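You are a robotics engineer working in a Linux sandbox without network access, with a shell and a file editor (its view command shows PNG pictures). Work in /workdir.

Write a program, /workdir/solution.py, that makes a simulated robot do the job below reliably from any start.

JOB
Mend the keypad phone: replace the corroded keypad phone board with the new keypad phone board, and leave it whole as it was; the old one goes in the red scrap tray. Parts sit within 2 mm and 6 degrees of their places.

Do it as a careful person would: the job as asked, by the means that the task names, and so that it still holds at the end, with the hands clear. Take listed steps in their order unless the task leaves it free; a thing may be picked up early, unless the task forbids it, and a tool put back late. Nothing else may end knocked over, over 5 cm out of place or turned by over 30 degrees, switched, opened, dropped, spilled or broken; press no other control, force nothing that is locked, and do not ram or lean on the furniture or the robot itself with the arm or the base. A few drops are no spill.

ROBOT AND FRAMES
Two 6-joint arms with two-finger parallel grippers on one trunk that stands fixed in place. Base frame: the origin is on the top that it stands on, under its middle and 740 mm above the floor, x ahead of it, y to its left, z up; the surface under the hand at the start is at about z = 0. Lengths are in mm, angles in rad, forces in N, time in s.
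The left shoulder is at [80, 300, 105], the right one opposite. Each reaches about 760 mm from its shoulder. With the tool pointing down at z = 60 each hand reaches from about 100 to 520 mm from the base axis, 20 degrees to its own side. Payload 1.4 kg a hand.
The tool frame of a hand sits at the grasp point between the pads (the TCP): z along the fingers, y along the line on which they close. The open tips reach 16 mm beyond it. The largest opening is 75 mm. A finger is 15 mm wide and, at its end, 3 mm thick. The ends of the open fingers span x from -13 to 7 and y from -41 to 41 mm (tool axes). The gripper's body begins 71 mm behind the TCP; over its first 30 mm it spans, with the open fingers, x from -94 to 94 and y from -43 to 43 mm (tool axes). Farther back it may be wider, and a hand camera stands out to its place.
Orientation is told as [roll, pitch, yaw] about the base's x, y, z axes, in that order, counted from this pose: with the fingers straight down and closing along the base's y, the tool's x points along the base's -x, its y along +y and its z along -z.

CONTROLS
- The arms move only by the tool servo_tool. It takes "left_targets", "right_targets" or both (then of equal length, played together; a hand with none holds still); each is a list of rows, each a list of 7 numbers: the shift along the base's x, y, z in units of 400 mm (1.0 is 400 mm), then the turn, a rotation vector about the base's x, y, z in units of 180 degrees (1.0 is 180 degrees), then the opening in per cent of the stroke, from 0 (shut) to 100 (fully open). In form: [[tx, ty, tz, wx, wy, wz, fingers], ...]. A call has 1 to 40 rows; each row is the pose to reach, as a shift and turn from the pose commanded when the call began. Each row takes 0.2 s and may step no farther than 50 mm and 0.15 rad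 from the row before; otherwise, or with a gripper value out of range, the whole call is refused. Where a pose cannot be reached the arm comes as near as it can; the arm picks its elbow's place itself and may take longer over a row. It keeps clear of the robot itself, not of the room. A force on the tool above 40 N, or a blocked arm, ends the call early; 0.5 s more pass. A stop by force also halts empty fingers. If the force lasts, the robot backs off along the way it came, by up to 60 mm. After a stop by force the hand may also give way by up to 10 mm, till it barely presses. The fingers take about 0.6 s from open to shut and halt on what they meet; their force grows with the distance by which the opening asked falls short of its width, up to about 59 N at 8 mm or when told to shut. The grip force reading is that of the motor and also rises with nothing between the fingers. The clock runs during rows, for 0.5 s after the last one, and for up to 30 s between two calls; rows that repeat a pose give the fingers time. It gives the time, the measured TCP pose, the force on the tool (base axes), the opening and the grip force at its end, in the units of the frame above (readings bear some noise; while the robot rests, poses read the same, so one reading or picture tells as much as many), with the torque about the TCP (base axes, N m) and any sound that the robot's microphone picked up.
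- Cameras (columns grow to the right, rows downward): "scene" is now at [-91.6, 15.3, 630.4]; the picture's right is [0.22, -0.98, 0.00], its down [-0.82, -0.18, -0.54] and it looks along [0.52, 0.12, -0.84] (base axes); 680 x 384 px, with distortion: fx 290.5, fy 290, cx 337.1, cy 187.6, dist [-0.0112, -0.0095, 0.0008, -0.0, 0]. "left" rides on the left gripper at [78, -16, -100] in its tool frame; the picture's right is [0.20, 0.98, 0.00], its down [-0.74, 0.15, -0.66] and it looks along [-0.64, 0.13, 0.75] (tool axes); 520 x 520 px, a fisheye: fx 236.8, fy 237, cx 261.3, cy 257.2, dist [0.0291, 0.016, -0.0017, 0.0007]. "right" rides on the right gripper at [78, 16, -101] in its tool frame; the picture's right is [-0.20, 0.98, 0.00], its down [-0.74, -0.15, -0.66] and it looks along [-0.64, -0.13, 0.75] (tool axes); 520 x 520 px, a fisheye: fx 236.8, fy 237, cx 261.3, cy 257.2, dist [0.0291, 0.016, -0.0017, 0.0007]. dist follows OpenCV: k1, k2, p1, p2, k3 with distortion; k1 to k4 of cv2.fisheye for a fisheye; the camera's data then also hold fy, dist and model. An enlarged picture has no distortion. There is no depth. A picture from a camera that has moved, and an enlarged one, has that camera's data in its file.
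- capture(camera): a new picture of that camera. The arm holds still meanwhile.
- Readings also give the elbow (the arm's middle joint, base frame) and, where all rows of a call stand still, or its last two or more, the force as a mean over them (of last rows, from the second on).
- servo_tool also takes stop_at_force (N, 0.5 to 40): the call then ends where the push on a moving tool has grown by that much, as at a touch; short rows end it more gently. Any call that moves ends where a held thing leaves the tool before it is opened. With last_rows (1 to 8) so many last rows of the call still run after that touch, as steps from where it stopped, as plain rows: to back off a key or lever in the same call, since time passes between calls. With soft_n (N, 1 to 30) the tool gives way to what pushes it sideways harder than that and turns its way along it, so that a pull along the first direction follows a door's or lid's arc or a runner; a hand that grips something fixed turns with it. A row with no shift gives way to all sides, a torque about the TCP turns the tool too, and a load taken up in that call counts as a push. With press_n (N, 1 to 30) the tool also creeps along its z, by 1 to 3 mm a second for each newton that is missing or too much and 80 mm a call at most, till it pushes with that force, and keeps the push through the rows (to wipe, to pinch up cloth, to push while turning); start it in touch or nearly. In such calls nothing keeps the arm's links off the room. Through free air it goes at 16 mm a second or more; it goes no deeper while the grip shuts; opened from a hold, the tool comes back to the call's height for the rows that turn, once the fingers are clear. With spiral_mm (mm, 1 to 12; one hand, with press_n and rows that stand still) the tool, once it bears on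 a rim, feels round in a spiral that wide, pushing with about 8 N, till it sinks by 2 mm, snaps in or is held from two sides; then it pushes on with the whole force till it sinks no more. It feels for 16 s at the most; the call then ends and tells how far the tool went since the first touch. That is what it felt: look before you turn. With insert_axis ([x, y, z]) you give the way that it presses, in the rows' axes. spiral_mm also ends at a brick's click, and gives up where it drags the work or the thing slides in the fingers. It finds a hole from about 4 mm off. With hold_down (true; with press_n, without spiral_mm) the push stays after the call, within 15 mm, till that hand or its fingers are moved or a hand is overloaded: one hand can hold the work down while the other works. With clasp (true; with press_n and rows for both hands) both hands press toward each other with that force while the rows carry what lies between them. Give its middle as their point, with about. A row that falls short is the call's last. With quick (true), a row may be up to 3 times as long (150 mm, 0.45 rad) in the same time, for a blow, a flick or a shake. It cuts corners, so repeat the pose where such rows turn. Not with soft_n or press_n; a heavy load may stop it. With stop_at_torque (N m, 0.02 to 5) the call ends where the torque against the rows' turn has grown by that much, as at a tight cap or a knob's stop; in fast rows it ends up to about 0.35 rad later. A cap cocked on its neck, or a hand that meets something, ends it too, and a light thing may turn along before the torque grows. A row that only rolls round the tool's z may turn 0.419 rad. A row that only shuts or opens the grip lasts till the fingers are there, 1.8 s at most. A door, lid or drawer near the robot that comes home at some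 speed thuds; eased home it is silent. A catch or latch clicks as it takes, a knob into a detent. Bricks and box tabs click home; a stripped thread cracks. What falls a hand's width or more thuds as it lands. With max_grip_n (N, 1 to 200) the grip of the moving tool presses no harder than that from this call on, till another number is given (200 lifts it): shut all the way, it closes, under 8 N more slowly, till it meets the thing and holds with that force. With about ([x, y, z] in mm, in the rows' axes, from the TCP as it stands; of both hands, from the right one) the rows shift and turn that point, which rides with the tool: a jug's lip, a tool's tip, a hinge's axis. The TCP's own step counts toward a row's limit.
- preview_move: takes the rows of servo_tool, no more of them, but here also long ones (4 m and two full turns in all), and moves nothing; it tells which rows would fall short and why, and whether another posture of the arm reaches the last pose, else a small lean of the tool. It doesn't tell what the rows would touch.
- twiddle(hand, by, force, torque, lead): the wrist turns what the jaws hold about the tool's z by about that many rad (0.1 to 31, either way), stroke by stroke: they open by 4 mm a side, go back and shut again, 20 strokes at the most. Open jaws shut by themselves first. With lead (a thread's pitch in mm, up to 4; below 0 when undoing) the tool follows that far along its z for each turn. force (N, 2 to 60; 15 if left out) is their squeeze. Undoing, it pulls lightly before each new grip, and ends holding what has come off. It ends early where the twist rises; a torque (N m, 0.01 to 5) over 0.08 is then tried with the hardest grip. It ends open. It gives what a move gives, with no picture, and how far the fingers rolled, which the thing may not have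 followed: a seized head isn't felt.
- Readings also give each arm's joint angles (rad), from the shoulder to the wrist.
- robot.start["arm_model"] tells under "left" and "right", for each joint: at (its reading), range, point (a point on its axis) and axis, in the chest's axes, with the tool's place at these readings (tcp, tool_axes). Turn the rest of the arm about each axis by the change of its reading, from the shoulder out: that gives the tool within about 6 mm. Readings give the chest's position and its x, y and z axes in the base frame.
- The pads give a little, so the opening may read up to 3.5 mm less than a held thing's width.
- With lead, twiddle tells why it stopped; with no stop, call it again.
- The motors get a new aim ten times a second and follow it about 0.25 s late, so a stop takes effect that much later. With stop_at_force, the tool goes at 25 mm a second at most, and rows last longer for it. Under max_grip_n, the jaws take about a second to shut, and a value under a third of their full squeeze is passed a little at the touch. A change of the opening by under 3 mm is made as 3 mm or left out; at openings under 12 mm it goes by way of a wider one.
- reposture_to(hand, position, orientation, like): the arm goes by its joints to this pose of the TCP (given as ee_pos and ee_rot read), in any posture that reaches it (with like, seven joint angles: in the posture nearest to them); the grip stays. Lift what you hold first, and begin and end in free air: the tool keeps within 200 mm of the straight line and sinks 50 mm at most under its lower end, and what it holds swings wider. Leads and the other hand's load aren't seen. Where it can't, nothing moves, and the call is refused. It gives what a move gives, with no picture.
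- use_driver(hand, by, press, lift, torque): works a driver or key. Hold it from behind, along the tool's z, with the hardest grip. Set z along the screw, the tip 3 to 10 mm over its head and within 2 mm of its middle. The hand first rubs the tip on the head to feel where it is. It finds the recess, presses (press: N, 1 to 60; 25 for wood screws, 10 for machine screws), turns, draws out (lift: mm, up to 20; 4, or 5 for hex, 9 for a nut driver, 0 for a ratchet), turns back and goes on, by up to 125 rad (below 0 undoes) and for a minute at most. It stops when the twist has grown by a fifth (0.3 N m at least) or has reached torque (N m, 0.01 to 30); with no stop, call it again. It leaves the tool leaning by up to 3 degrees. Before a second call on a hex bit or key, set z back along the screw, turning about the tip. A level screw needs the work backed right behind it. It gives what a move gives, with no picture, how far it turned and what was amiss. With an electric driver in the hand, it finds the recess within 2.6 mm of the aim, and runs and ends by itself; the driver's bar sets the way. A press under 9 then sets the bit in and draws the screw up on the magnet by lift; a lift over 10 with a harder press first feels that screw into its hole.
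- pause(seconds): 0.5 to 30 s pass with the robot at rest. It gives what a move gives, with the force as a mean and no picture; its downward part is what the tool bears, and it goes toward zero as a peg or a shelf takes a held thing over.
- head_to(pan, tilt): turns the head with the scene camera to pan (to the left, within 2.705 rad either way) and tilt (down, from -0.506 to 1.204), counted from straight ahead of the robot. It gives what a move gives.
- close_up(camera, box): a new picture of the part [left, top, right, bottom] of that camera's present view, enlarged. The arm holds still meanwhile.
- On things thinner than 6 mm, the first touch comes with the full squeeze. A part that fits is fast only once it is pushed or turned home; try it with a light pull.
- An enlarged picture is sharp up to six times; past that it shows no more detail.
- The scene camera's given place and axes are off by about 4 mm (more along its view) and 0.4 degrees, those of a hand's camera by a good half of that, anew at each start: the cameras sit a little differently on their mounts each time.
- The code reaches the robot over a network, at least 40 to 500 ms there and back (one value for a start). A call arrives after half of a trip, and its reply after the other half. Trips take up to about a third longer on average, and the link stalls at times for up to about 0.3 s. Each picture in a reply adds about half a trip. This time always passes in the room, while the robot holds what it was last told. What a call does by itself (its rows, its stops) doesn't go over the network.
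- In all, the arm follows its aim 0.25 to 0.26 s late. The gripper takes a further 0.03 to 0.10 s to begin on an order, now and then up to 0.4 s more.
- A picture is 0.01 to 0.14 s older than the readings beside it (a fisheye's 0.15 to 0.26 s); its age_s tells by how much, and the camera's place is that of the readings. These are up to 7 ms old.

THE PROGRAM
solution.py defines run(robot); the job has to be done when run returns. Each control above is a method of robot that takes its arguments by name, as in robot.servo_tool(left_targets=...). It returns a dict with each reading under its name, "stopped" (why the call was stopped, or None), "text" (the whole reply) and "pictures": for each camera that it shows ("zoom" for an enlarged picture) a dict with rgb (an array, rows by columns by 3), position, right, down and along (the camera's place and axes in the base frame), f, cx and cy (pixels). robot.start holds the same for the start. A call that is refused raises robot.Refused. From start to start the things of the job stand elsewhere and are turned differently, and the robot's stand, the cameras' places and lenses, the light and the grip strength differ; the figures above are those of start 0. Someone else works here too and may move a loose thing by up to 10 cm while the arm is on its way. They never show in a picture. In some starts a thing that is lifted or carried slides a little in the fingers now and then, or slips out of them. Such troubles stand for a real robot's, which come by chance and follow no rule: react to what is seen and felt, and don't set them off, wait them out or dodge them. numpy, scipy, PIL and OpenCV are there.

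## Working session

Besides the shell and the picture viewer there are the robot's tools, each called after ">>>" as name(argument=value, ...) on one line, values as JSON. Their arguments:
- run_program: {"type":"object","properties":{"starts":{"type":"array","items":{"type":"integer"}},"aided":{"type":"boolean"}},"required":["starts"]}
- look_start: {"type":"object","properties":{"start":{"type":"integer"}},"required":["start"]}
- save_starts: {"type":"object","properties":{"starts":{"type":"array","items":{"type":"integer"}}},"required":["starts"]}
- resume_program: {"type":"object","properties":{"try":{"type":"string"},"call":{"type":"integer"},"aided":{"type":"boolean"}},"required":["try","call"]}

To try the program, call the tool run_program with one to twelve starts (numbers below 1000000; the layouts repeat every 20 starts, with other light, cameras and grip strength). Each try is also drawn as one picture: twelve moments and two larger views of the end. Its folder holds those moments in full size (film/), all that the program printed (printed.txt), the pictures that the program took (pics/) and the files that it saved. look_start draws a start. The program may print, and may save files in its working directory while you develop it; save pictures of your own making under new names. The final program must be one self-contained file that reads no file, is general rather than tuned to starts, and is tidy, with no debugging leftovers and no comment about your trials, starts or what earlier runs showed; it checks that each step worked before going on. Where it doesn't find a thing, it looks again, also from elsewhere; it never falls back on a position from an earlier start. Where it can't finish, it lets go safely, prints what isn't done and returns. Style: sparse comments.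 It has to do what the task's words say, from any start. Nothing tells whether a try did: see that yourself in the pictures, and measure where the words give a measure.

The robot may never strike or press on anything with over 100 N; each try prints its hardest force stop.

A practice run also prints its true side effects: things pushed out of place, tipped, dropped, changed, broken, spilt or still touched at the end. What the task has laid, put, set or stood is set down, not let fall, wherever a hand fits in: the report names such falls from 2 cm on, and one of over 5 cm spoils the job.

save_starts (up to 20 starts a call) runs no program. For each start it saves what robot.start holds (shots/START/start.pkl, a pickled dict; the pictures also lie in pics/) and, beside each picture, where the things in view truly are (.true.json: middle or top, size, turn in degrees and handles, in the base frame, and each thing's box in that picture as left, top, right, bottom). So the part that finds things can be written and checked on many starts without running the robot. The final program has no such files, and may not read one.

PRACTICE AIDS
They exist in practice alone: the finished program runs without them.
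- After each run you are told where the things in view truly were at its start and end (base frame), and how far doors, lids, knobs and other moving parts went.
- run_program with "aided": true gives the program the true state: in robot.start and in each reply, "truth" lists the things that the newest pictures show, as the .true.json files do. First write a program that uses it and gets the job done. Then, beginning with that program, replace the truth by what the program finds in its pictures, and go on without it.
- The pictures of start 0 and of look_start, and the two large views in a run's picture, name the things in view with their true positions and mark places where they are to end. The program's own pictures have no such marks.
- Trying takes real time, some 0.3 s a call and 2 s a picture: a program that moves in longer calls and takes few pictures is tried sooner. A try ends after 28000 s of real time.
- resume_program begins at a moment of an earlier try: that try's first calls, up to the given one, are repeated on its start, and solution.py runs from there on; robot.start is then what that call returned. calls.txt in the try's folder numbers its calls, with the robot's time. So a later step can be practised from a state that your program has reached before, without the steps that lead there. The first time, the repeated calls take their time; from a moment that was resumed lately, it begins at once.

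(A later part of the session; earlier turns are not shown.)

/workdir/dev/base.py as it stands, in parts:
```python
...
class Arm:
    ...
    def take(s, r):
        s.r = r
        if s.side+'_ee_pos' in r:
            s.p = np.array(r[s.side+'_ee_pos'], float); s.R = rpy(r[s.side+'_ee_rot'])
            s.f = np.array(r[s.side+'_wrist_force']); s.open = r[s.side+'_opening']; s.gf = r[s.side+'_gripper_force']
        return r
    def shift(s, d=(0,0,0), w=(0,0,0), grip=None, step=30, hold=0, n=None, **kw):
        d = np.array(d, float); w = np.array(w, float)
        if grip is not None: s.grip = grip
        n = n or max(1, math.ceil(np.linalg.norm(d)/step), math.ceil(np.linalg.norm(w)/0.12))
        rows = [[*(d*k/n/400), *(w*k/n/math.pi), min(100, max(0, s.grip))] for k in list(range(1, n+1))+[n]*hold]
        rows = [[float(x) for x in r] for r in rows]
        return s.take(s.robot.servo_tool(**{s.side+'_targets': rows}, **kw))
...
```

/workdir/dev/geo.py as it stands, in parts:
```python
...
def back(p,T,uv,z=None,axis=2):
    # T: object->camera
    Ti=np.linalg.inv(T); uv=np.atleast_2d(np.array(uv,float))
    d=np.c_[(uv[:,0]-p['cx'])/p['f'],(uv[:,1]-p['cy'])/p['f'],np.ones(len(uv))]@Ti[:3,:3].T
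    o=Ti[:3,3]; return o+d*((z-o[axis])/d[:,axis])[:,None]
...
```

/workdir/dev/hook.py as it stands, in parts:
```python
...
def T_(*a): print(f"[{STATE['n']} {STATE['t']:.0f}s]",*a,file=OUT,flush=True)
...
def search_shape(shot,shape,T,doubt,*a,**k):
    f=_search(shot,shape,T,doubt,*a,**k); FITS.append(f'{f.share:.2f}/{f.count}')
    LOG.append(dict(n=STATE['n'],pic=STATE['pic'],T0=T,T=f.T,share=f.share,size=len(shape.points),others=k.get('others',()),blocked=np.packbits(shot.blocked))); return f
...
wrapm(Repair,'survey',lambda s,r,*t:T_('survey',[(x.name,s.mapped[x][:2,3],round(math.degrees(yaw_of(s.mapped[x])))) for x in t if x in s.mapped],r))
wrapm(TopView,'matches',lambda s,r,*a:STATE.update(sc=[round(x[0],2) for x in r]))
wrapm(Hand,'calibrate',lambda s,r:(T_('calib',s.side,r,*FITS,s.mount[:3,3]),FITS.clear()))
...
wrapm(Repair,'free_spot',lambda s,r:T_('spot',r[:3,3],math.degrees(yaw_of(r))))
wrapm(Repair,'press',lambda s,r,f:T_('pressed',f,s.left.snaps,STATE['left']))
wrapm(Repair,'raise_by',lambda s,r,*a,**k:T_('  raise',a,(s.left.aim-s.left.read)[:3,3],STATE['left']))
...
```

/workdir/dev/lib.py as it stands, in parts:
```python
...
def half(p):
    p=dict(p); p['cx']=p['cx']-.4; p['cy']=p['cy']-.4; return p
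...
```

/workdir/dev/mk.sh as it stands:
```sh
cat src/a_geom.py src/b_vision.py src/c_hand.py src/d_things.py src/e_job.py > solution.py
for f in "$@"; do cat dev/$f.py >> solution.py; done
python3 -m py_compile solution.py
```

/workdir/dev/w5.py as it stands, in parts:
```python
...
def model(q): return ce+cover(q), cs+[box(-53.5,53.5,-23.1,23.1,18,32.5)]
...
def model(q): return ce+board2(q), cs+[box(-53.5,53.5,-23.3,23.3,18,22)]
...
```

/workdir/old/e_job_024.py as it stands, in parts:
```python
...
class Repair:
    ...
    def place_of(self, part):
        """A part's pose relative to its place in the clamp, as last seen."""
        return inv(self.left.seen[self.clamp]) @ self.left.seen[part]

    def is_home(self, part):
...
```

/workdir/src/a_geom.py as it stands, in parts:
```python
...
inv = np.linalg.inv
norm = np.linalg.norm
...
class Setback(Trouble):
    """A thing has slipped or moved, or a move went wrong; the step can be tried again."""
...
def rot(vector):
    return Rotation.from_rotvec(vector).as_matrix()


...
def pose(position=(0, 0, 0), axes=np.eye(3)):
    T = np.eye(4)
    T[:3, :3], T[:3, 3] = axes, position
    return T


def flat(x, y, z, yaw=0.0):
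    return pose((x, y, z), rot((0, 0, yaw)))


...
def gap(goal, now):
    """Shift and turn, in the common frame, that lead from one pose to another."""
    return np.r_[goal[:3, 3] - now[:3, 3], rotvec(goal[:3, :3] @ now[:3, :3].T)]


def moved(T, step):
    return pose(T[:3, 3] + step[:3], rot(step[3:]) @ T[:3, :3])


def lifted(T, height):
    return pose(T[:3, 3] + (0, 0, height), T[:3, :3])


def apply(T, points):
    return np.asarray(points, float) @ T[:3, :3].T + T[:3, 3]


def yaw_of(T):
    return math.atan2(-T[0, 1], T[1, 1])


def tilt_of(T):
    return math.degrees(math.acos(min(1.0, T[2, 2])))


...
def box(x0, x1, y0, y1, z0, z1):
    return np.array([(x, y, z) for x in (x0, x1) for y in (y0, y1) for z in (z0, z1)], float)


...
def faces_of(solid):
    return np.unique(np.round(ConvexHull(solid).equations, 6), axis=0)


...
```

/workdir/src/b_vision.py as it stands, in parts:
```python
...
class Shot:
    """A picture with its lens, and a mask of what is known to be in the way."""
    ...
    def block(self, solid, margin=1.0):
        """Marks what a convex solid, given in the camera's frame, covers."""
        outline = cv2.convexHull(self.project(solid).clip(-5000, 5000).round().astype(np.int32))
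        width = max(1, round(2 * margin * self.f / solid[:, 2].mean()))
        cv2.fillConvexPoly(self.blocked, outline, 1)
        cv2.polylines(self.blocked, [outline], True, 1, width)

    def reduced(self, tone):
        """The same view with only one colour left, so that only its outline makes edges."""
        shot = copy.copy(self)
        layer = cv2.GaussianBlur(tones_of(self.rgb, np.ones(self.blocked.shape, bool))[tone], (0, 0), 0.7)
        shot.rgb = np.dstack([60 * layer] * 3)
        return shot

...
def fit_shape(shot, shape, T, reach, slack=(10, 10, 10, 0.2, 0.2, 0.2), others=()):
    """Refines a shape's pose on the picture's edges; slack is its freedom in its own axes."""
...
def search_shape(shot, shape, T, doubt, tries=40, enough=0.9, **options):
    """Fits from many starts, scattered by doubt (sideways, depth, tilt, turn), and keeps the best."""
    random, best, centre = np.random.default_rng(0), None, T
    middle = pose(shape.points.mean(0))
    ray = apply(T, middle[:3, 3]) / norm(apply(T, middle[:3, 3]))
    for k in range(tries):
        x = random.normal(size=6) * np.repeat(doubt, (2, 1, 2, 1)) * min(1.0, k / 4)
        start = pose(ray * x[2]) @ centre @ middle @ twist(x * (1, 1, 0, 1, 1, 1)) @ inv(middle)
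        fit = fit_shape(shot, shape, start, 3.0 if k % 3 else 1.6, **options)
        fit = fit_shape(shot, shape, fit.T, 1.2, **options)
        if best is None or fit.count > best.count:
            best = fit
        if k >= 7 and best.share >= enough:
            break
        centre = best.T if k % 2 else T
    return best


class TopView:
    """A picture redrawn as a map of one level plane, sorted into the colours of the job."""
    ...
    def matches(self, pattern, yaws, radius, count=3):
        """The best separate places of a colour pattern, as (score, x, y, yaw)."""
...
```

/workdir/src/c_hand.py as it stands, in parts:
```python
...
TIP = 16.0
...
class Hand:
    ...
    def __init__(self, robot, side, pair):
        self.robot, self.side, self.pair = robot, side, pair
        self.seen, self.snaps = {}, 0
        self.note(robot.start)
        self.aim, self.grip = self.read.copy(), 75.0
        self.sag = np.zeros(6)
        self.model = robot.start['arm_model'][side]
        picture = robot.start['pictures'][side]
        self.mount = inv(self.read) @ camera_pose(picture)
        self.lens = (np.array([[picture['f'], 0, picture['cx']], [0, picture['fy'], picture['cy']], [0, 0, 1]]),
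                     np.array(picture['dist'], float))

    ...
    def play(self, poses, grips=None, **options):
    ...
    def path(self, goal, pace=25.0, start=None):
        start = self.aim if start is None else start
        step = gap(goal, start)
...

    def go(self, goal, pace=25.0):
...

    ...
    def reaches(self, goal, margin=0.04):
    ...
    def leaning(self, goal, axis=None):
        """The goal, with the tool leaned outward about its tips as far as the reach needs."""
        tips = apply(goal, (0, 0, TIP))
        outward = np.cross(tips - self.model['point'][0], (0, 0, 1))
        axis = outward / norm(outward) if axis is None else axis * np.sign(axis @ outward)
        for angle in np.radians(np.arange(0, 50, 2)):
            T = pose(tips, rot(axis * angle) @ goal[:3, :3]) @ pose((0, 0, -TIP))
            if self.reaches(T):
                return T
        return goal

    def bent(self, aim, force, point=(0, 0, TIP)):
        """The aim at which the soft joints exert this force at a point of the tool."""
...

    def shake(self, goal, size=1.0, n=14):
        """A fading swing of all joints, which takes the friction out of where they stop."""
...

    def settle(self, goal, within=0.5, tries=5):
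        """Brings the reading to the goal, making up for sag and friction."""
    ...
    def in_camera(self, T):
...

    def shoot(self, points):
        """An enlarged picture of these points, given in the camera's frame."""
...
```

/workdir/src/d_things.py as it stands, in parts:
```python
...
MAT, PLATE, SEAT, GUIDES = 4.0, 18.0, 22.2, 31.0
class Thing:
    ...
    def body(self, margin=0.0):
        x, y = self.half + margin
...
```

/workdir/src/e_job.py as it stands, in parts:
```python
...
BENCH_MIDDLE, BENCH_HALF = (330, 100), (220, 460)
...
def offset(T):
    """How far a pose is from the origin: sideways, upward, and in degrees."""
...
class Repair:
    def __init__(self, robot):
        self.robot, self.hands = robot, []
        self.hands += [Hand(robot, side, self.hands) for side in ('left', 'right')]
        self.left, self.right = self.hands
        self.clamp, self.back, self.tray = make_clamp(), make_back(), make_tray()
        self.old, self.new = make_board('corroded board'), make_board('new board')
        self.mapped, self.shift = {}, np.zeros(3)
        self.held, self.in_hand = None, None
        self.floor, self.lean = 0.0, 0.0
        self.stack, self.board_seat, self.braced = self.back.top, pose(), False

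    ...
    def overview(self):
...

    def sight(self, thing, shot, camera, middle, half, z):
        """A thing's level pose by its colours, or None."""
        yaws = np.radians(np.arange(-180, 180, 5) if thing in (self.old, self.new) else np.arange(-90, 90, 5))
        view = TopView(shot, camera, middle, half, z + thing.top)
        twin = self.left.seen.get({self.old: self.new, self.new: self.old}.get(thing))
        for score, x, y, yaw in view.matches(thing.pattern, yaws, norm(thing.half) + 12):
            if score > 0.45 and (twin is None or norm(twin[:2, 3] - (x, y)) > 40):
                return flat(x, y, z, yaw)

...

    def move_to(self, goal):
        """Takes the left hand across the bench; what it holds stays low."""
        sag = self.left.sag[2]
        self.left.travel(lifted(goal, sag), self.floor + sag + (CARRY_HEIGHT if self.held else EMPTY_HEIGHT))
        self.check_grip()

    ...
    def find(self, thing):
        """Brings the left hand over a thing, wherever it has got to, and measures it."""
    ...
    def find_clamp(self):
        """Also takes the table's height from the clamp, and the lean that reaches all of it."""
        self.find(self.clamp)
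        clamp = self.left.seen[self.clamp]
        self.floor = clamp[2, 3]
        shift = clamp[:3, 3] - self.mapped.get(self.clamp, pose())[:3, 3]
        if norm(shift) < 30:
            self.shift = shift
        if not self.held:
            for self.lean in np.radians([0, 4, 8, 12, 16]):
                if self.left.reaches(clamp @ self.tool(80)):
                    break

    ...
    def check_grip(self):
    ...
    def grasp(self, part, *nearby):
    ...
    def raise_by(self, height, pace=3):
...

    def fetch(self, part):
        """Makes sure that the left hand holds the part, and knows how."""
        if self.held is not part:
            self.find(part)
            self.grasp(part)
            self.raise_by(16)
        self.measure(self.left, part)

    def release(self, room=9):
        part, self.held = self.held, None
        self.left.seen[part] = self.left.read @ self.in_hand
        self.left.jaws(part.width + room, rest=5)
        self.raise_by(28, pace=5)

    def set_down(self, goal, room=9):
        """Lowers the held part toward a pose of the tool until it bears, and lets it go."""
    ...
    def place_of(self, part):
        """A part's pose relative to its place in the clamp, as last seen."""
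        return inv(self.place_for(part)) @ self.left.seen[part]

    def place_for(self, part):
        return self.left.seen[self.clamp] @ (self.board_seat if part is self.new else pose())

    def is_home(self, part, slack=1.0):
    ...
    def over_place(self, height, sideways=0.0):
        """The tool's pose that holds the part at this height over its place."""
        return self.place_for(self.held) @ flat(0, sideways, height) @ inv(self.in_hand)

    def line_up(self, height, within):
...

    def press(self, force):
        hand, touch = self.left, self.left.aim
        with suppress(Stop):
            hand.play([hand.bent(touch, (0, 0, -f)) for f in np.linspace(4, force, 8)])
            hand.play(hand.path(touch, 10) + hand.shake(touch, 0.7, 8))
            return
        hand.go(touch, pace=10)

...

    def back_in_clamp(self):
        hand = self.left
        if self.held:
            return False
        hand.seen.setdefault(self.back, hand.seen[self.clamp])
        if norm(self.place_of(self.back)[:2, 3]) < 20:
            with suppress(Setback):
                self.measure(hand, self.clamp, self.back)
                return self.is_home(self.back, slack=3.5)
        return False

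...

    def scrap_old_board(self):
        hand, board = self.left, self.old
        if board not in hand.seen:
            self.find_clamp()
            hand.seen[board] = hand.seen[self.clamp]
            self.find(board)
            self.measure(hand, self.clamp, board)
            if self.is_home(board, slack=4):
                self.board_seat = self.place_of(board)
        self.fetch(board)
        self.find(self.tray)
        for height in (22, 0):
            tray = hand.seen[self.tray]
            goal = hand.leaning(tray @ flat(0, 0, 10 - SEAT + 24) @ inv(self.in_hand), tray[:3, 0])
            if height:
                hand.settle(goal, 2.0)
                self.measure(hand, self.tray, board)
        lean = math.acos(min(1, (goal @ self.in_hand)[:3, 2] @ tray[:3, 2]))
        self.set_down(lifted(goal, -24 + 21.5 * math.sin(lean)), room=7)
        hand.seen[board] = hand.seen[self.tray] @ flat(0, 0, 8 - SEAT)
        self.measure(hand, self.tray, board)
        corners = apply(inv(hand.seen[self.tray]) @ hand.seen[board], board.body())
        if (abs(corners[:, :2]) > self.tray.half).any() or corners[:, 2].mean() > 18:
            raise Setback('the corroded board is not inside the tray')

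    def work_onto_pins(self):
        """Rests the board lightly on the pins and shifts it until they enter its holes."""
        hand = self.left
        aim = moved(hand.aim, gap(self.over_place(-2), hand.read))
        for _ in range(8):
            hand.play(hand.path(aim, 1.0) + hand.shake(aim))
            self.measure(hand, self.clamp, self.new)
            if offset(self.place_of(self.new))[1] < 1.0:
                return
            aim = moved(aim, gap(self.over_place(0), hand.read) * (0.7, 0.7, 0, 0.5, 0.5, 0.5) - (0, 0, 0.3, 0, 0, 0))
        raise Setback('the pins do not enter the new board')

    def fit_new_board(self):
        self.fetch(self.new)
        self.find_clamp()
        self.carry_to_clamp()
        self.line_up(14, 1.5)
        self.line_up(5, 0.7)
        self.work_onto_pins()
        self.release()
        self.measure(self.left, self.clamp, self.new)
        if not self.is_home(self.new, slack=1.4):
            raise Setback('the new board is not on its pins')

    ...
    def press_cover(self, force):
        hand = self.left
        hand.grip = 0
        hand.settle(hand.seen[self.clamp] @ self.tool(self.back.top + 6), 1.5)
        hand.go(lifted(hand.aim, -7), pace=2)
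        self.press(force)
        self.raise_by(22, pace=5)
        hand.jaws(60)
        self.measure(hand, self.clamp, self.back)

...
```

```bash
cd /workdir && python3 - <<'EOF'
import re
def rep(s,a,b,n=1):
    assert s.count(a)>=1,a
    return s.replace(a,b) if n==0 else s.replace(a,b,n)
p='src/b_vision.py'; s=open(p).read()
s=rep(s,'''    random, best, centre = np.random.default_rng(0), None, T
''','''    random, centre = np.random.default_rng(0), T
    best = fit_shape(shot, shape, T, 0.6, **options)
''')
s=rep(s,"if best is None or fit.count > best.count:","if fit.count > best.count:")
open(p,'w').write(s)

p='src/c_hand.py'; s=open(p).read()
s=rep(s,"        self.sag = np.zeros(6)\n","        self.sag, self.slope = np.zeros(6), np.eye(3)\n")
s=rep(s,'''        outward = np.cross(tips - self.model['point'][0], (0, 0, 1))
        axis = outward / norm(outward) if axis is None else axis * np.sign(axis @ outward)
        for angle in np.radians(np.arange(0, 50, 2)):
            T = pose(tips, rot(axis * angle) @ goal[:3, :3]) @ pose((0, 0, -TIP))
            if self.reaches(T):
                return T
''','''        across = np.cross(tips - self.model['point'][0], (0, 0, 1))
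        across /= norm(across)
        axis = across if axis is None else axis * np.sign(axis @ across)
        spare = pose(4 * np.cross((0, 0, 1), across) + (0, 0, 4))
        for angle in np.radians(np.arange(0, 66, 2)):
            T = pose(tips, rot(axis * angle) @ goal[:3, :3]) @ pose((0, 0, -TIP))
            if self.reaches(spare @ T):
                return T
''')
open(p,'w').write(s)

p='src/e_job.py'; s=open(p).read()
a=s.index("    def sight(self"); b=s.index("    def move_to(self")
s=s[:a]+'''    def sight(self, thing, shot, camera, plane, half, levels=(0,)):
        """A thing's pose by its colours, at one of some levels over a plane, or None."""
        yaws = np.radians(np.arange(-180, 180, 5) if thing in (self.old, self.new) else np.arange(-90, 90, 5))
        twin = self.left.seen.get({self.old: self.new, self.new: self.old}.get(thing))
        best, found = 0.45, None
        for z in levels:
            view = TopView(shot, inv(plane) @ camera, (0, 0), half, z + thing.top)
            for score, x, y, yaw in view.matches(thing.pattern, yaws, norm(thing.half) + 12):
                T, score = plane @ flat(x, y, z, yaw), score - 0.003 * abs(z)
                if score > best and (twin is None or norm(twin[:2, 3] - T[:2, 3]) > 40):
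                    best, found = score, T
        return found

    def survey(self, *things):
        """Looks for things with the head's camera; tells whether all were found."""
        shot, camera = self.overview()
        found = 0
        for thing in things:
            z = MAT + 5 - thing.bottom if isinstance(thing, Part) else 0.0
            T = self.sight(thing, shot, camera, flat(*BENCH_MIDDLE, z), BENCH_HALF)
            if T is not None:
                self.mapped[thing], self.left.seen[thing] = T, pose(self.shift) @ T
                found += 1
        return found == len(things)

    def glance(self, hand, thing, around):
        """Looks for a thing in the hand camera's wide view, around a pose."""
        shot = Shot(self.robot.capture(camera=hand.side)['pictures'][hand.side])
        if self.held and hand is self.left:
            shot.block(apply(inv(hand.mount) @ self.in_hand, self.held.body(4)))
        T = self.sight(thing, shot, hand.read @ hand.mount, pose(around[:3, 3], hand.slope), (180, 180),
                       levels=range(-18, 31, 6))
        if T is not None:
            hand.seen[thing] = T
        return T is not None

    def measure(self, hand, *things, rough=False):
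        """Fits things in one enlarged picture, from where they were last seen."""
        held = self.held if hand is self.left else None
        if held:
            self.check_grip()
            hand.seen[held] = hand.read @ self.in_hand
        shot = hand.shoot(np.vstack([apply(hand.in_camera(hand.seen[thing]), thing.body(14 if rough else 3))
                                     for thing in things]))
        for thing in sorted(things, key=lambda thing: thing is not held):
            T, in_front = hand.seen[thing], []
            if thing is self.clamp:
                in_front.append(box(-53.8, 53.8, -23.3, 23.3, PLATE, self.stack))
            if held and thing is not held:
                in_front.append(apply(inv(T) @ hand.seen[held], held.body(1.5)))
            view = shot.reduced(thing.outline) if thing.outline else shot
            plans = [(T, (1.2, 2, 0.02, 0.015), 25), (T, (4, 8, 0.06, 0.06), 150)]
            if rough and thing is not held:
                plans = plans[1:] + [(T @ flat(0, 0, 0, math.pi), *plans[1][1:])] * isinstance(thing, Part)
            fits = []
            for start, doubt, tries in plans:
                fits.append(search_shape(view, thing.shape, hand.in_camera(start), doubt, tries,
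                                         others=[faces_of(solid) for solid in in_front]))
                if not rough and fits[-1].share > 0.85:
                    break
            fit = max(fits, key=lambda fit: fit.count)
            T = hand.read @ hand.mount @ fit.T
            tipped = not isinstance(thing, Part) and tilt_of(pose(axes=hand.slope.T) @ T) > 10
            if fit.share < 0.8 or fit.count < 60 or tipped:
                raise Setback(f'the {thing.name} is not where it was')
            hand.seen[thing] = T
            if thing is held:
                self.in_hand = hand.mount @ fit.T
            if thing is self.clamp:
                hand.slope = T[:3, :3] @ rot((0, 0, -yaw_of(T)))

'''+s[b:]
s=rep(s,'''        if norm(shift) < 30:
            self.shift = shift
''','''        if norm(shift) < 35 and not self.shift.any():
            self.shift = shift
            for thing in self.mapped.keys() - {self.clamp}:
                self.left.seen[thing] = pose(shift) @ self.mapped[thing]
''')
s=rep(s,'''        self.raise_by(28, pace=5)

    def set_down''','''        self.left.go(self.left.aim @ pose((0, 0, -28)), pace=5)

    def set_down''')
s=rep(s,"self.stack, self.board_seat, self.braced = self.back.top, pose(), False","self.stack, self.braced = self.back.top, False")
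s=rep(s,'''        return inv(self.place_for(part)) @ self.left.seen[part]

    def place_for(self, part):
        return self.left.seen[self.clamp] @ (self.board_seat if part is self.new else pose())
''','''        return inv(self.left.seen[self.clamp]) @ self.left.seen[part]
''')
s=rep(s,"self.place_for(self.held) @ flat","self.left.seen[self.clamp] @ flat")
a=s.index("    def press(self, force):"); b=s.index("    def back_in_clamp")
s=s[:a]+'''    def press(self, touch, force):
        """Presses straight down from a pose that just touches, and eases off again."""
        hand = self.left
        with suppress(Stop):
            hand.go(hand.bent(touch, (0, 0, -force)), pace=8)
        hand.go(touch, pace=10)

    def seat_back(self):
        """Lets the guides lead the held back into its place, and presses it home."""
        hand = self.left
        self.line_up(19, 1.5)
        self.line_up(12.5, 1.0)
        touch = moved(hand.aim, gap(self.over_place(-2), hand.read))
        firm = hand.bent(touch, (0, 0, -6))
        hand.play(hand.path(touch, 1.5) + hand.shake(touch, 1, 6) + hand.path(firm, 3, touch) + hand.shake(firm))
        self.measure(hand, self.clamp, self.back)
        if not self.is_home(self.back, slack=4.5):
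            raise Setback('the back has not gone between the guides')
        self.press(touch, 28)
        self.stack = self.back.top

'''+s[b:]
a=s.index("    def scrap_old_board"); b=s.index("    def work_onto_pins")
s=s[:a]+'''    def old_board_in_tray(self):
        hand, board = self.left, self.old
        self.measure(hand, self.tray, board)
        corners = apply(inv(hand.seen[self.tray]) @ hand.seen[board], board.body())
        return (abs(corners[:, :2]) < self.tray.half).all() and corners[:, 2].mean() < 20

    def scrap_old_board(self):
        hand, board = self.left, self.old
        hand.seen.setdefault(board, hand.seen[self.clamp])
        if not self.held:
            self.find(board)
            if norm(hand.seen[board][:2, 3] - hand.seen.get(self.tray, pose())[:2, 3]) < 50:
                if self.old_board_in_tray():
                    return
            self.take(board)
        self.find(self.tray)
        for height in (38, 26):
            tray = hand.seen[self.tray]
            goal = hand.leaning(tray @ flat(0, 0, 8 + height - SEAT) @ inv(self.in_hand), tray[:3, 0])
            if height > 30:
                hand.settle(goal, 2.5)
                self.measure(hand, self.tray, board)
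        lean = math.acos(min(1, (goal @ self.in_hand)[:3, 2] @ tray[:3, 2]))
        self.set_down(lifted(goal, 2 - height + board.half[1] * math.sin(lean)), room=7)
        hand.seen[board] = hand.seen[self.tray] @ flat(0, 0, 8 - SEAT)
        if not self.old_board_in_tray():
            raise Setback('the corroded board is not inside the tray')

'''+s[b:]
s=rep(s,'''    def fetch(self, part):
        """Makes sure that the left hand holds the part, and knows how."""
        if self.held is not part:
            self.find(part)
            self.grasp(part)
            self.raise_by(16)
        self.measure(self.left, part)
''','''    def take(self, part):
        self.grasp(part)
        self.raise_by(16)
        self.measure(self.left, part)

    def fetch(self, part):
        """Makes sure that the left hand holds the part, and knows how."""
        if self.held is part:
            self.measure(self.left, part)
        else:
            self.find(part)
            self.take(part)
''')
s=rep(s,"if offset(self.place_of(self.new))[1] < 1.0:","if offset(self.place_of(self.new))[1] < 1.4:")
s=rep(s,"if not self.is_home(self.new, slack=1.4):","if not self.is_home(self.new, slack=1.7):")
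s=rep(s,'''        hand.go(lifted(hand.aim, -7), pace=2)
        self.press(force)
''','''        hand.go(lifted(hand.aim, -7), pace=2)
        self.press(hand.aim, force)
''')
s=rep(s,"self.line_up(5, 0.7)","self.line_up(6, 0.9)")
open(p,'w').write(s)
p='dev/hook.py'; s=open(p).read()
s=rep(s,"lambda s,r,f:T_('pressed'","lambda s,r,t,f:T_('pressed'")
s=rep(s,"STATE.update(sc=[round(x[0],2) for x in r])","STATE.update(sc=STATE.get('sc',[])[-8:]+[round(r[0][0],2)])")
open(p,'w').write(s)
EOF
sh dev/mk.sh hook
```

```text
(no output)
```

>>> run_program(starts=[4,15,0,1,2,3], aided=true)

```text
start 4: the program ran to its end; ended at 386 s after 191 calls; force stops 0; side effects: none; picture: runs/029_start4/film.png
truly, at the start (base frame, mm): phone clamp middle [331.0, 88.0, 18.0], turned -55.0 degrees; new keypad phone board middle [340.0, 300.0, 15.0], turned -90.0 degrees; blue front shell middle [331.0, 88.0, 22.0], turned -55.0 degrees; black middle frame middle [331.0, 88.0, 26.0], turned -55.0 degrees; blue battery cover middle [331.0, 88.0, 31.0], turned -55.0 degrees; red scrap tray inside top [343.0, -140.0, 8.0], turned -90.0 degrees; water damage lesson board middle [361.0, 130.0, 7.0], turned -90.0 degrees; red scrap tray middle [343.0, -140.0, 14.0], turned -90.0 degrees; leaflet middle [642.0, 174.0, 133.0], turned -90.0 degrees
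truly, at the end (base frame, mm): phone clamp middle [331.0, 88.0, 18.0], turned -55.0 degrees; new keypad phone board middle [331.0, 88.0, 24.0], turned -55.0 degrees; blue front shell middle [331.0, 88.0, 22.0], turned -55.0 degrees; black middle frame middle [331.0, 88.0, 26.0], turned -55.0 degrees; blue battery cover middle [331.0, 88.0, 31.0], turned -55.0 degrees; corroded keypad phone board middle [343.0, -145.0, 10.0], turned -89.0 degrees; red scrap tray inside top [343.0, -140.0, 8.0], turned -90.0 degrees; water damage lesson board middle [362.0, 130.0, 7.0], turned -90.0 degrees; red scrap tray middle [343.0, -140.0, 14.0], turned -90.0 degrees; leaflet middle [642.0, 174.0, 133.0], turned -90.0 degrees
10S 14F The phone is mended.

start 15: the program ran to its end; ended at 434 s after 194 calls; force stops 0; side effects: none; picture: runs/029_start15/film.png
truly, at the start (base frame, mm): phone clamp middle [363.0, 74.0, 18.0], turned -37.0 degrees; new keypad phone board middle [334.0, 214.0, 15.0], turned -91.0 degrees; blue front shell middle [363.0, 74.0, 22.0], turned -37.0 degrees; black middle frame middle [363.0, 74.0, 26.0], turned -37.0 degrees; blue battery cover middle [363.0, 74.0, 31.0], turned -37.0 degrees; red scrap tray inside top [326.0, -226.0, 8.0], turned -91.0 degrees; red scrap tray middle [326.0, -226.0, 14.0], turned -91.0 degrees; water damage lesson board middle [351.0, 44.0, 7.0], turned -91.0 degrees; leaflet middle [635.0, 50.0, 133.0], turned -90.0 degrees
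truly, at the end (base frame, mm): phone clamp middle [363.0, 73.0, 18.0], turned -38.0 degrees; new keypad phone board middle [363.0, 73.0, 24.0], turned -38.0 degrees; blue front shell middle [363.0, 73.0, 22.0], turned -38.0 degrees; black middle frame middle [363.0, 73.0, 26.0], turned -38.0 degrees; blue battery cover middle [363.0, 73.0, 31.0], turned -38.0 degrees; corroded keypad phone board middle [326.0, -229.0, 10.0], turned -91.0 degrees; red scrap tray inside top [326.0, -225.0, 8.0], turned -91.0 degrees; red scrap tray middle [326.0, -225.0, 14.0], turned -91.0 degrees; water damage lesson board middle [351.0, 44.0, 7.0], turned -91.0 degrees; leaflet middle [635.0, 50.0, 133.0], turned -90.0 degrees
12S 12F The phone is mended.

start 0: the program ran to its end; ended at 368 s after 181 calls; force stops 0; side effects: none; picture: runs/029_start0/film.png
truly, at the start (base frame, mm): phone clamp middle [302.0, 92.0, 18.0], turned -109.0 degrees; new keypad phone board middle [332.0, 281.0, 15.0], turned -89.0 degrees; blue front shell middle [302.0, 92.0, 22.0], turned -109.0 degrees; black middle frame middle [302.0, 92.0, 26.0], turned -109.0 degrees; blue battery cover middle [302.0, 92.0, 31.0], turned -109.0 degrees; red scrap tray inside top [338.0, -159.0, 8.0], turned -89.0 degrees; red scrap tray middle [338.0, -159.0, 14.0], turned -89.0 degrees; water damage lesson board middle [354.0, 111.0, 7.0], turned -89.0 degrees; leaflet middle [640.0, 186.0, 133.0], turned -89.0 degrees
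truly, at the end (base frame, mm): phone clamp middle [303.0, 92.0, 18.0], turned -109.0 degrees; new keypad phone board middle [303.0, 92.0, 24.0], turned -109.0 degrees; blue front shell middle [303.0, 92.0, 22.0], turned -109.0 degrees; black middle frame middle [303.0, 92.0, 26.0], turned -109.0 degrees; blue battery cover middle [302.0, 92.0, 31.0], turned -109.0 degrees; corroded keypad phone board middle [339.0, -160.0, 10.0], turned -88.0 degrees; red scrap tray inside top [338.0, -159.0, 8.0], turned -89.0 degrees; red scrap tray middle [338.0, -159.0, 14.0], turned -89.0 degrees; water damage lesson board middle [354.0, 111.0, 7.0], turned -89.0 degrees; leaflet middle [640.0, 186.0, 133.0], turned -89.0 degrees
14S 13F The phone is mended.

start 1: the program ran to its end; ended at 724 s after 306 calls; force stops 0; side effects: none; picture: runs/029_start1/film.png
truly, at the start (base frame, mm): phone clamp middle [315.0, 36.0, 18.0], turned -67.0 degrees; new keypad phone board middle [345.0, 270.0, 15.0], turned -90.0 degrees; blue front shell middle [315.0, 36.0, 22.0], turned -67.0 degrees; black middle frame middle [315.0, 36.0, 26.0], turned -67.0 degrees; blue battery cover middle [315.0, 36.0, 31.0], turned -67.0 degrees; red scrap tray inside top [345.0, -170.0, 8.0], turned -90.0 degrees; red scrap tray middle [345.0, -170.0, 14.0], turned -90.0 degrees; water damage lesson board middle [365.0, 100.0, 7.0], turned -90.0 degrees; leaflet middle [636.0, 91.0, 133.0], turned -90.0 degrees
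truly, at the end (base frame, mm): phone clamp middle [316.0, 36.0, 18.0], turned -68.0 degrees; small display module middle [340.0, 46.0, 21.0], turned -68.0 degrees; rubber key sheet middle [293.0, 26.0, 21.0], turned -68.0 degrees; new keypad phone board middle [428.0, 200.0, 6.0], turned -91.0 degrees; blue front shell middle [316.0, 36.0, 22.0], turned -68.0 degrees; black middle frame middle [278.0, 180.0, 8.0], turned -91.0 degrees; blue battery cover middle [278.0, 180.0, 13.0], turned -91.0 degrees; corroded keypad phone board middle [344.0, -172.0, 10.0], turned -90.0 degrees; red scrap tray inside top [345.0, -170.0, 8.0], turned -90.0 degrees; red scrap tray middle [345.0, -170.0, 14.0], turned -90.0 degrees; water damage lesson board middle [365.0, 100.0, 7.0], turned -90.0 degrees; leaflet middle [636.0, 91.0, 133.0], turned -90.0 degrees
0S 14F the corroded board is not where it was; trying again
the new board is not where it was; trying again
the new board is not where it was; trying again
the new board is not where it was; trying again
the new board is not where it was; trying again
the new board is not where it was; trying again
Stopped, as the new board is not where it was. Not done: fit the new board, close the phone.

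start 2: the program ran to its end; ended at 393 s after 164 calls; force stops 0; side effects: none; picture: runs/029_start2/film.png
truly, at the start (base frame, mm): phone clamp middle [387.0, 91.0, 18.0], turned -115.0 degrees; new keypad phone board middle [328.0, 335.0, 15.0], turned -89.0 degrees; blue front shell middle [387.0, 91.0, 22.0], turned -115.0 degrees; black middle frame middle [387.0, 91.0, 26.0], turned -115.0 degrees; blue battery cover middle [387.0, 91.0, 31.0], turned -115.0 degrees; red scrap tray inside top [337.0, -105.0, 8.0], turned -89.0 degrees; water damage lesson board middle [351.0, 166.0, 7.0], turned -89.0 degrees; red scrap tray middle [337.0, -105.0, 14.0], turned -89.0 degrees; leaflet middle [635.0, 150.0, 133.0], turned -90.0 degrees
truly, at the end (base frame, mm): phone clamp middle [388.0, 91.0, 18.0], turned -115.0 degrees; new keypad phone board middle [387.0, 91.0, 24.0], turned -115.0 degrees; blue front shell middle [388.0, 91.0, 22.0], turned -115.0 degrees; black middle frame middle [388.0, 91.0, 26.0], turned -115.0 degrees; blue battery cover middle [388.0, 91.0, 31.0], turned -115.0 degrees; corroded keypad phone board middle [338.0, -103.0, 10.0], turned -88.0 degrees; red scrap tray inside top [337.0, -105.0, 8.0], turned -89.0 degrees; water damage lesson board middle [351.0, 166.0, 7.0], turned -89.0 degrees; red scrap tray middle [337.0, -105.0, 14.0], turned -89.0 degrees; leaflet middle [635.0, 150.0, 133.0], turned -90.0 degrees
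11F The phone is mended.

start 3: the program ran to its end; ended at 563 s after 218 calls; force stops 0; side effects: none; picture: runs/029_start3/film.png
truly, at the start (base frame, mm): phone clamp middle [409.0, 55.0, 18.0], turned -70.0 degrees; new keypad phone board middle [318.0, 261.0, 15.0], turned -88.0 degrees; blue front shell middle [409.0, 55.0, 22.0], turned -70.0 degrees; black middle frame middle [409.0, 55.0, 26.0], turned -70.0 degrees; blue battery cover middle [409.0, 55.0, 31.0], turned -70.0 degrees; red scrap tray inside top [336.0, -179.0, 8.0], turned -88.0 degrees; red scrap tray middle [336.0, -179.0, 14.0], turned -88.0 degrees; water damage lesson board middle [345.0, 92.0, 7.0], turned -88.0 degrees; leaflet middle [635.0, 100.0, 133.0], turned -90.0 degrees
truly, at the end (base frame, mm): phone clamp middle [408.0, 55.0, 18.0], turned -70.0 degrees; small display module middle [433.0, 63.0, 21.0], turned -70.0 degrees; rubber key sheet middle [385.0, 46.0, 21.0], turned -70.0 degrees; new keypad phone board middle [277.0, -49.0, 6.0], turned -107.0 degrees; blue front shell middle [408.0, 55.0, 22.0], turned -70.0 degrees; black middle frame middle [289.0, 158.0, 8.0], turned -90.0 degrees; blue battery cover middle [289.0, 158.0, 13.0], turned -90.0 degrees; corroded keypad phone board middle [335.0, -180.0, 10.0], turned -87.0 degrees; red scrap tray inside top [336.0, -179.0, 8.0], turned -88.0 degrees; red scrap tray middle [336.0, -179.0, 14.0], turned -88.0 degrees; water damage lesson board middle [345.0, 92.0, 7.0], turned -88.0 degrees; leaflet middle [635.0, 100.0, 133.0], turned -90.0 degrees
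1F the new board is not where it was; trying again
the new board is not where it was; trying again
the new board is not where it was; trying again
the new board is not where it was; trying again
the new board is not where it was; trying again
Stopped, as the new board is not where it was. Not done: fit the new board, close the phone.
```

```bash
cd /workdir; cut -c1-220 runs/029_start1/trace.txt | sed -n '/> scrap_old/,$p' | grep -v "travel\|lean\|> unb\|> rec\|raise" | head -90
```

```text
[80 168s] > scrap_old_board
[80 168s] > find corroded board
[82 171s]   glance left corroded board True [317.8   24.12   4.7 ] 25 [0.6, 0.71, 0.75, 0.74, 0.71, 0.66, 0.62, 0.57, 0.6]
[83 171s]   m l ['corro'] 0.90/276 0.68/208 tip [ 3.41 -4.14 68.29] [3.6 0.8 0.1]   f [-1.2  1.5  0.2] op 56.6
[83 171s] > grasp corroded board
[85 182s]   m l ['corro'] 0.97/299 tip [-0.5  -0.98 37.15] [-0.7  0.3 -0.2]   f [ 1.  -0.1  0. ] op 51.6
[90 197s] ! measure left corroded board the corroded board is not where it was
[90 197s] ! grasp corroded board the corroded board is not where it was
[90 197s] ! scrap_old_board the corroded board is not where it was
[92 203s] > scrap_old_board
[92 203s] > find corroded board
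[94 204s]   glance left corroded board True [318.69  24.4    2.83] 25 [0.59, 0.69, 0.75, 0.76, 0.72, 0.68, 0.64, 0.59, 0.54]
[95 204s]   m l ['corro'] 0.79/243 0.78/241 0.89/273 0.66/202 tip [ 3.09 -4.61 69.98] [3.5 1.1 0. ]   f [-1.4  0.1 -1. ] op 55.7
[95 204s] > grasp corroded board
[97 216s]   m l ['corro'] 0.96/297 tip [ 0.76 -1.5  36.91] [-0.4  0.4 -0.2]   f [-0.6  0.1  0.1] op 51.6
[103 234s]   m l ['corro'] 0.94/291 tip [-0.1  -1.01 28.33] [-0.  -0.1 -0. ]   f [ 1.3 -1.   1.3] op 51.6
[109 252s]   m l ['corro'] 0.94/289 tip [ 0.25  0.2  19.04] [ 0.2  0.2 -0.2]   f [ 0.   0.8 -0.4] op 51.6
[115 270s]   m l ['corro'] 0.93/286 tip [-0.65  0.29 19.22] [ 0.   0.1 -0.1]   f [ 3.9 -2.7  0.4] op 51.6
[119 281s]   m l ['corro'] 0.94/290 tip [ 0.   -0.51 20.6 ] [-0.  0. -0.]   f [-0.3 -0.3 -0.2] op 51.6
[122 286s]   m l ['corro'] 0.91/233 tip [-0.03 -0.2  20.61] [-0.7  0.1 -0. ]   inhand [ 0.02  0.18 -0.01  0.69 -0.14  0.03] f [ 0.5 -0.3 -0.4] op 42.5
[122 286s] > find scrap tray
[124 288s]   glance left scrap tray True [ 346.01 -190.05    8.31] 0 [0.53, 0.54, 0.63, 0.74, 0.87, 0.87, 0.8, 0.72, 0.65]
[125 288s]   m l ['scrap'] 0.90/141 tip [ 0.65 71.27 48.31] [-5.4 -4.  -0.4]   f [-1.   1.8 -0.7] op 42.5
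[127 296s]   m l ['scrap', 'corro'] 0.93/235 0.99/128 tip [ 0.72  0.37 42.22] [-22.5   0.6  -0.8]  rel [  0.52   1.22  21.73 -22.4    0.75  -0.78]  inhand [-0.23  0.14  0.3   0.11  0.08  0.08] f [ 4.3 -4.3  1.6] op 42.5
[127 296s] > set_down 
[138 321s] > release 7
[141 324s]   m l ['scrap', 'corro'] 0.94/132 0.92/282 tip [-3.93  6.96 33.16] [-20.6   0.2  -0.3]  rel [  0.28  -2.81 -14.66   0.54  -0.07  -0.19]  f [ 0.9 -2.   0.7] op 50.4
[141 324s] > fit_new_board
[141 324s] > fetch new board
[141 324s] > find new board
[143 330s]   glance left new board True [350.01 267.95  -5.35] 0 [0.62, 0.67, 0.82, 0.89, 0.95, 0.91, 0.88, 0.81, 0.77]
[144 330s]   m l ['new b'] 0.87/268 0.69/211 tip [  2.06 -11.53  80.09] [ 0.1  2.6 -0.7]   f [ 1.5 -0.4  0.5] op 50.4
[144 330s] > grasp new board
[147 345s]   m l ['new b'] 0.98/301 tip [ 1.29  0.28 36.  ] [-0.7  0.3  0.1]   f [-0.5  0.2 -0.7] op 50.4
[149 349s]   m l ['new b'] 0.98/302 tip [ 0.38  0.6  27.72] [ 0.2  0.1 -0.1]   f [ 0.  -0.4  0.5] op 50.4
[155 367s]   m l ['new b'] 0.99/305 tip [-0.24 -0.71 19.32] [-0.   0.1  0.2]   f [-1.5  0.5  0.1] op 50.4
[160 381s]   m l ['new b'] 0.99/306 tip [-0.04  0.   21.14] [ 0. -0. -0.]   f [ 0.2 -1.1 -0.9] op 50.4
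[163 386s]   m l ['new b'] 0.99/253 tip [-0.03 -0.14 21.07] [-0.1 -0.  -0. ]   inhand [ 0.03  0.13 -0.47  0.15  0.01  0.01] f [ 0.5  0.  -1.2] op 42.5
[163 386s] > find phone clamp
[165 389s]   glance left phone clamp True [317.8   26.12   4.65] 25 [0.62, 0.73, 0.91, 0.95, 0.83, 0.61, 0.46, 0.35, 0.33]
[166 389s]   m l ['phone'] 0.89/496 tip [ 3.44 66.76 49.51] [2.4 1.6 0. ]   f [-0.7  0.2 -0.9] op 42.5
[166 389s] > carry_to_clamp
[168 397s]   m l ['phone', 'new b'] 0.84/215 0.84/214 0.89/426 tip [ 0.37  2.58 49.05] [ 0.  -0.2 -0. ]  rel [ 0.24  2.72 28.04 -0.28 -0.29 -0.07]  inhand [-0.12  0.14 -0.42 -0.3  -0.12 -0.03] f [-3.1  3.7 -2.1] op 42.5
[168 397s] > line_up 14 1.5
[170 404s]   m l ['phone', 'new b'] 0.85/217 0.91/458 tip [ 0.63 -0.36 32.97] [ 0.6  0.3 -0.2]  rel [ 0.69 -0.2  11.77  1.18  0.01 -0.19]  inhand [ 0.05  0.16 -0.6   0.57 -0.33  0.04] f [-0.4  0.3 -0.1] op 42.5
[170 404s] > line_up 6 0.9
[174 416s]   m l ['phone', 'new b'] 0.91/233 0.91/476 tip [-0.63 -1.37 26.37] [-0.4  0.3 -0.1]  rel [-0.7  -1.25  5.45 -0.56  0.2   0.  ]  inhand [-0.07  0.11 -0.31 -0.14 -0.12  0.07] f [1.  0.1 0.3] op 42.5
[176 420s]   m l ['phone', 'new b'] 0.86/220 0.91/479 tip [ 1.18 -0.65 27.22] [-0.   0.  -0.1]  rel [ 1.31 -0.41  5.93  0.06 -0.4  -0.09]  inhand [ 0.13  0.25 -0.69  0.07 -0.43 -0.02] f [ 0.7 -1.3 -0.3] op 42.5
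[178 424s]   m l ['phone', 'new b'] 0.91/231 0.91/485 tip [-0.03  0.28 27.59] [0.  0.3 0.1]  rel [ 0.06  0.45  6.39  0.01 -0.09  0.09]  inhand [ 0.09  0.18 -0.61 -0.   -0.41 -0.02] f [ 2.4 -0.6  1.1] op 42.5
[178 424s] > work_onto_pins
[180 430s] ! measure left phone clamp new board the new board is not where it was
[180 430s] ! work_onto_pins the new board is not where it was
[180 430s] ! fit_new_board the new board is not where it was
[181 434s] > fit_new_board
[181 434s] > fetch new board
[182 434s]   m l ['new b'] 0.78/198 0.77/195 0.98/251 tip [-0.04 -0.13 21.04] [0.1 0.1 0. ]   inhand [ 0.04  0.13 -0.44 -0.1  -0.1  -0.02] f [ 3.  -2.1  0. ] op 42.5
[182 434s] > find phone clamp
[184 436s]   glance left phone clamp True [320.55  27.81   2.94] 25 [0.6, 0.67, 0.81, 0.9, 0.86, 0.68, 0.52, 0.37, 0.34]
[185 436s]   m l ['phone'] 0.92/500 tip [-2.55 64.85 49.66] [ 2.9  2.3 -0.2]   f [ 1.5 -0.2 -0.3] op 42.5
[185 436s] > carry_to_clamp
[187 440s]   m l ['phone', 'new b'] 0.84/216 0.84/216 0.87/417 tip [ 3.21  2.53 49.11] [ 0.2 -0.1  0.2]  rel [ 3.16  2.68 28.02 -0.13 -0.35  0.16]  inhand [-0.04  0.15 -0.49 -0.34 -0.21 -0.06] f [-0.6  0.  -0.3] op 42.5
[187 440s] > line_up 14 1.5
[189 447s]   m l ['phone', 'new b'] 0.81/206 0.81/206 0.91/458 tip [ 1.54 -0.73 34.1 ] [0.3 0.1 0. ]  rel [ 1.29 -0.72 13.59  0.34  0.3   0.24]  inhand [-0.26  0.02  0.1   0.01  0.2   0.23] f [-0.9  0.8 -0.6] op 42.5
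[189 447s] > line_up 6 0.9
[194 464s]   m l ['phone', 'new b'] 0.89/228 0.91/484 tip [ 0.35 -0.41 27.  ] [-0.2 -0.2 -0.4]  rel [ 0.51 -0.19  5.95  0.38 -0.4  -0.42]  inhand [ 0.15  0.21 -0.45  0.56 -0.22 -0.05] f [ 0.7  1.3 -0.6] op 42.5
[194 464s] > work_onto_pins
[196 470s] ! measure left phone clamp new board the new board is not where it was
[196 470s] ! work_onto_pins the new board is not where it was
[196 470s] ! fit_new_board the new board is not where it was
[197 474s] > fit_new_board
[197 474s] > fetch new board
[198 474s]   m l ['new b'] 0.79/202 0.77/199 0.96/243 tip [ 0.37  0.03 20.04] [ 0.  -0.6 -0.2]   inhand [-0.35 -0.03  0.57 -0.03  0.62  0.16] f [ 0.  -0.6 -0.7] op 42.5
[198 474s] > find phone clamp
[200 476s]   glance left phone clamp True [319.32  27.     2.77] 25 [0.61, 0.69, 0.83, 0.89, 0.86, 0.69, 0.53, 0.38, 0.35]
[201 476s]   m l ['phone'] 0.92/504 tip [-4.24 66.99 52.05] [ 2.2  1.8 -0.2]   f [-2.4  1.1 -0.3] op 42.5
[201 476s] > carry_to_clamp
[203 480s]   m l ['phone', 'new b'] 0.85/215 0.85/215 0.87/406 tip [ 4.1   4.8  52.27] [ 0.5 -0.4 -0.3]  rel [ 4.07  4.95 31.5   0.3  -0.37 -0.37]  inhand [-0.02  0.17 -0.17 -0.23  0.02 -0.07] f [-0.5  0.4 -0.7] op 42.5
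[203 480s] > line_up 14 1.5
[205 486s]   m l ['phone', 'new b'] 0.89/224 0.91/459 tip [ 0.73 -1.09 35.04] [ 0.2 -0.3  0.1]  rel [ 0.83 -0.93 14.27  0.39 -0.52  0.1 ]  inhand [ 0.11  0.17 -0.18  0.15 -0.18 -0.03] f [-2.1  3.5 -2. ] op 42.5
[205 486s] > line_up 6 0.9
[211 505s]   m l ['phone', 'new b'] 0.90/229 0.91/472 tip [-1.79 -1.39 28.21] [-0.2  0.2 -0.4]  rel [-1.9  -1.29  7.82 -0.26  0.41 -0.41]  inhand [-0.11  0.08  0.21 -0.01  0.22 -0.03] f [ 0.3 -1.2  0. ] op 42.5
[216 519s]   m l ['phone', 'new b'] 0.91/231 0.91/485 tip [ 1.88  0.12 25.52] [-0.1 -0.2  0.1]  rel [ 2.04  0.33  4.64 -0.12 -0.39  0.07]  inhand [ 0.17  0.21 -0.28  0.01 -0.18 -0.02] f [ 0.5 -1.  -0.3] op 42.5
[219 527s]   m l ['phone', 'new b'] 0.90/229 0.91/487 tip [-1.22  0.31 26.54] [0.1 0.1 0.2]  rel [-1.13  0.49  5.79  0.04  0.    0.21]  inhand [ 0.09  0.18 -0.15 -0.02 -0.09 -0.03] f [-0.2 -0.1 -0.2] op 42.5
[221 531s]   m l ['phone', 'new b'] 0.89/226 0.91/480 tip [-0.82 -0.08 26.11] [ 0.1  0.1 -0. ]  rel [-0.7   0.11  5.31  0.01  0.01 -0.06]  inhand [ 0.12  0.19 -0.21 -0.06 -0.13 -0.06] f [ 0.7 -0.7 -0.8] op 42.5
[221 531s] > work_onto_pins
[223 537s]   m l ['phone', 'new b'] 0.90/229 0.91/475 tip [ 2.12 -1.95 23.76] [-0.5 -0.1  0.1]  rel [ 2.33 -1.76  2.93 -0.54 -0.27  0.09]  inhand [ 0.22  0.18 -0.24  0.   -0.16 -0.05] f [ 0.1 -0.3  0.2] op 42.5
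[225 542s]   m l ['phone', 'new b'] 0.89/227 0.91/472 tip [ 0.78 -1.71 23.76] [-0.3  0.1  0.3]  rel [ 0.96 -1.51  2.95 -0.36 -0.03  0.22]  inhand [ 0.18  0.19 -0.21 -0.04 -0.12 -0.05] f [0.1 0.4 0.8] op 42.5
[227 546s]   m l ['phone', 'new b'] 0.90/230 0.91/474 tip [ 0.57 -1.97 23.72] [-0.4 -0.   0. ]  rel [ 0.74 -1.79  2.93 -0.43 -0.11 -0.03]  inhand [ 0.17  0.17 -0.18 -0.01 -0.1  -0.05] f [0.  0.1 0.9] op 42.5
[229 551s]   m l ['phone', 'new b'] 0.83/213 0.83/212 0.90/478 tip [-0.16  0.2  21.08] [-0.1 -0.1  0.1]  rel [ 0.05  0.35  0.2  -0.31 -0.15 -0.  ]  inhand [ 0.21  0.15 -0.28 -0.2  -0.09 -0.07] f [ 1.4 -0.2  1.3] op 42.5
[229 551s] > release
```

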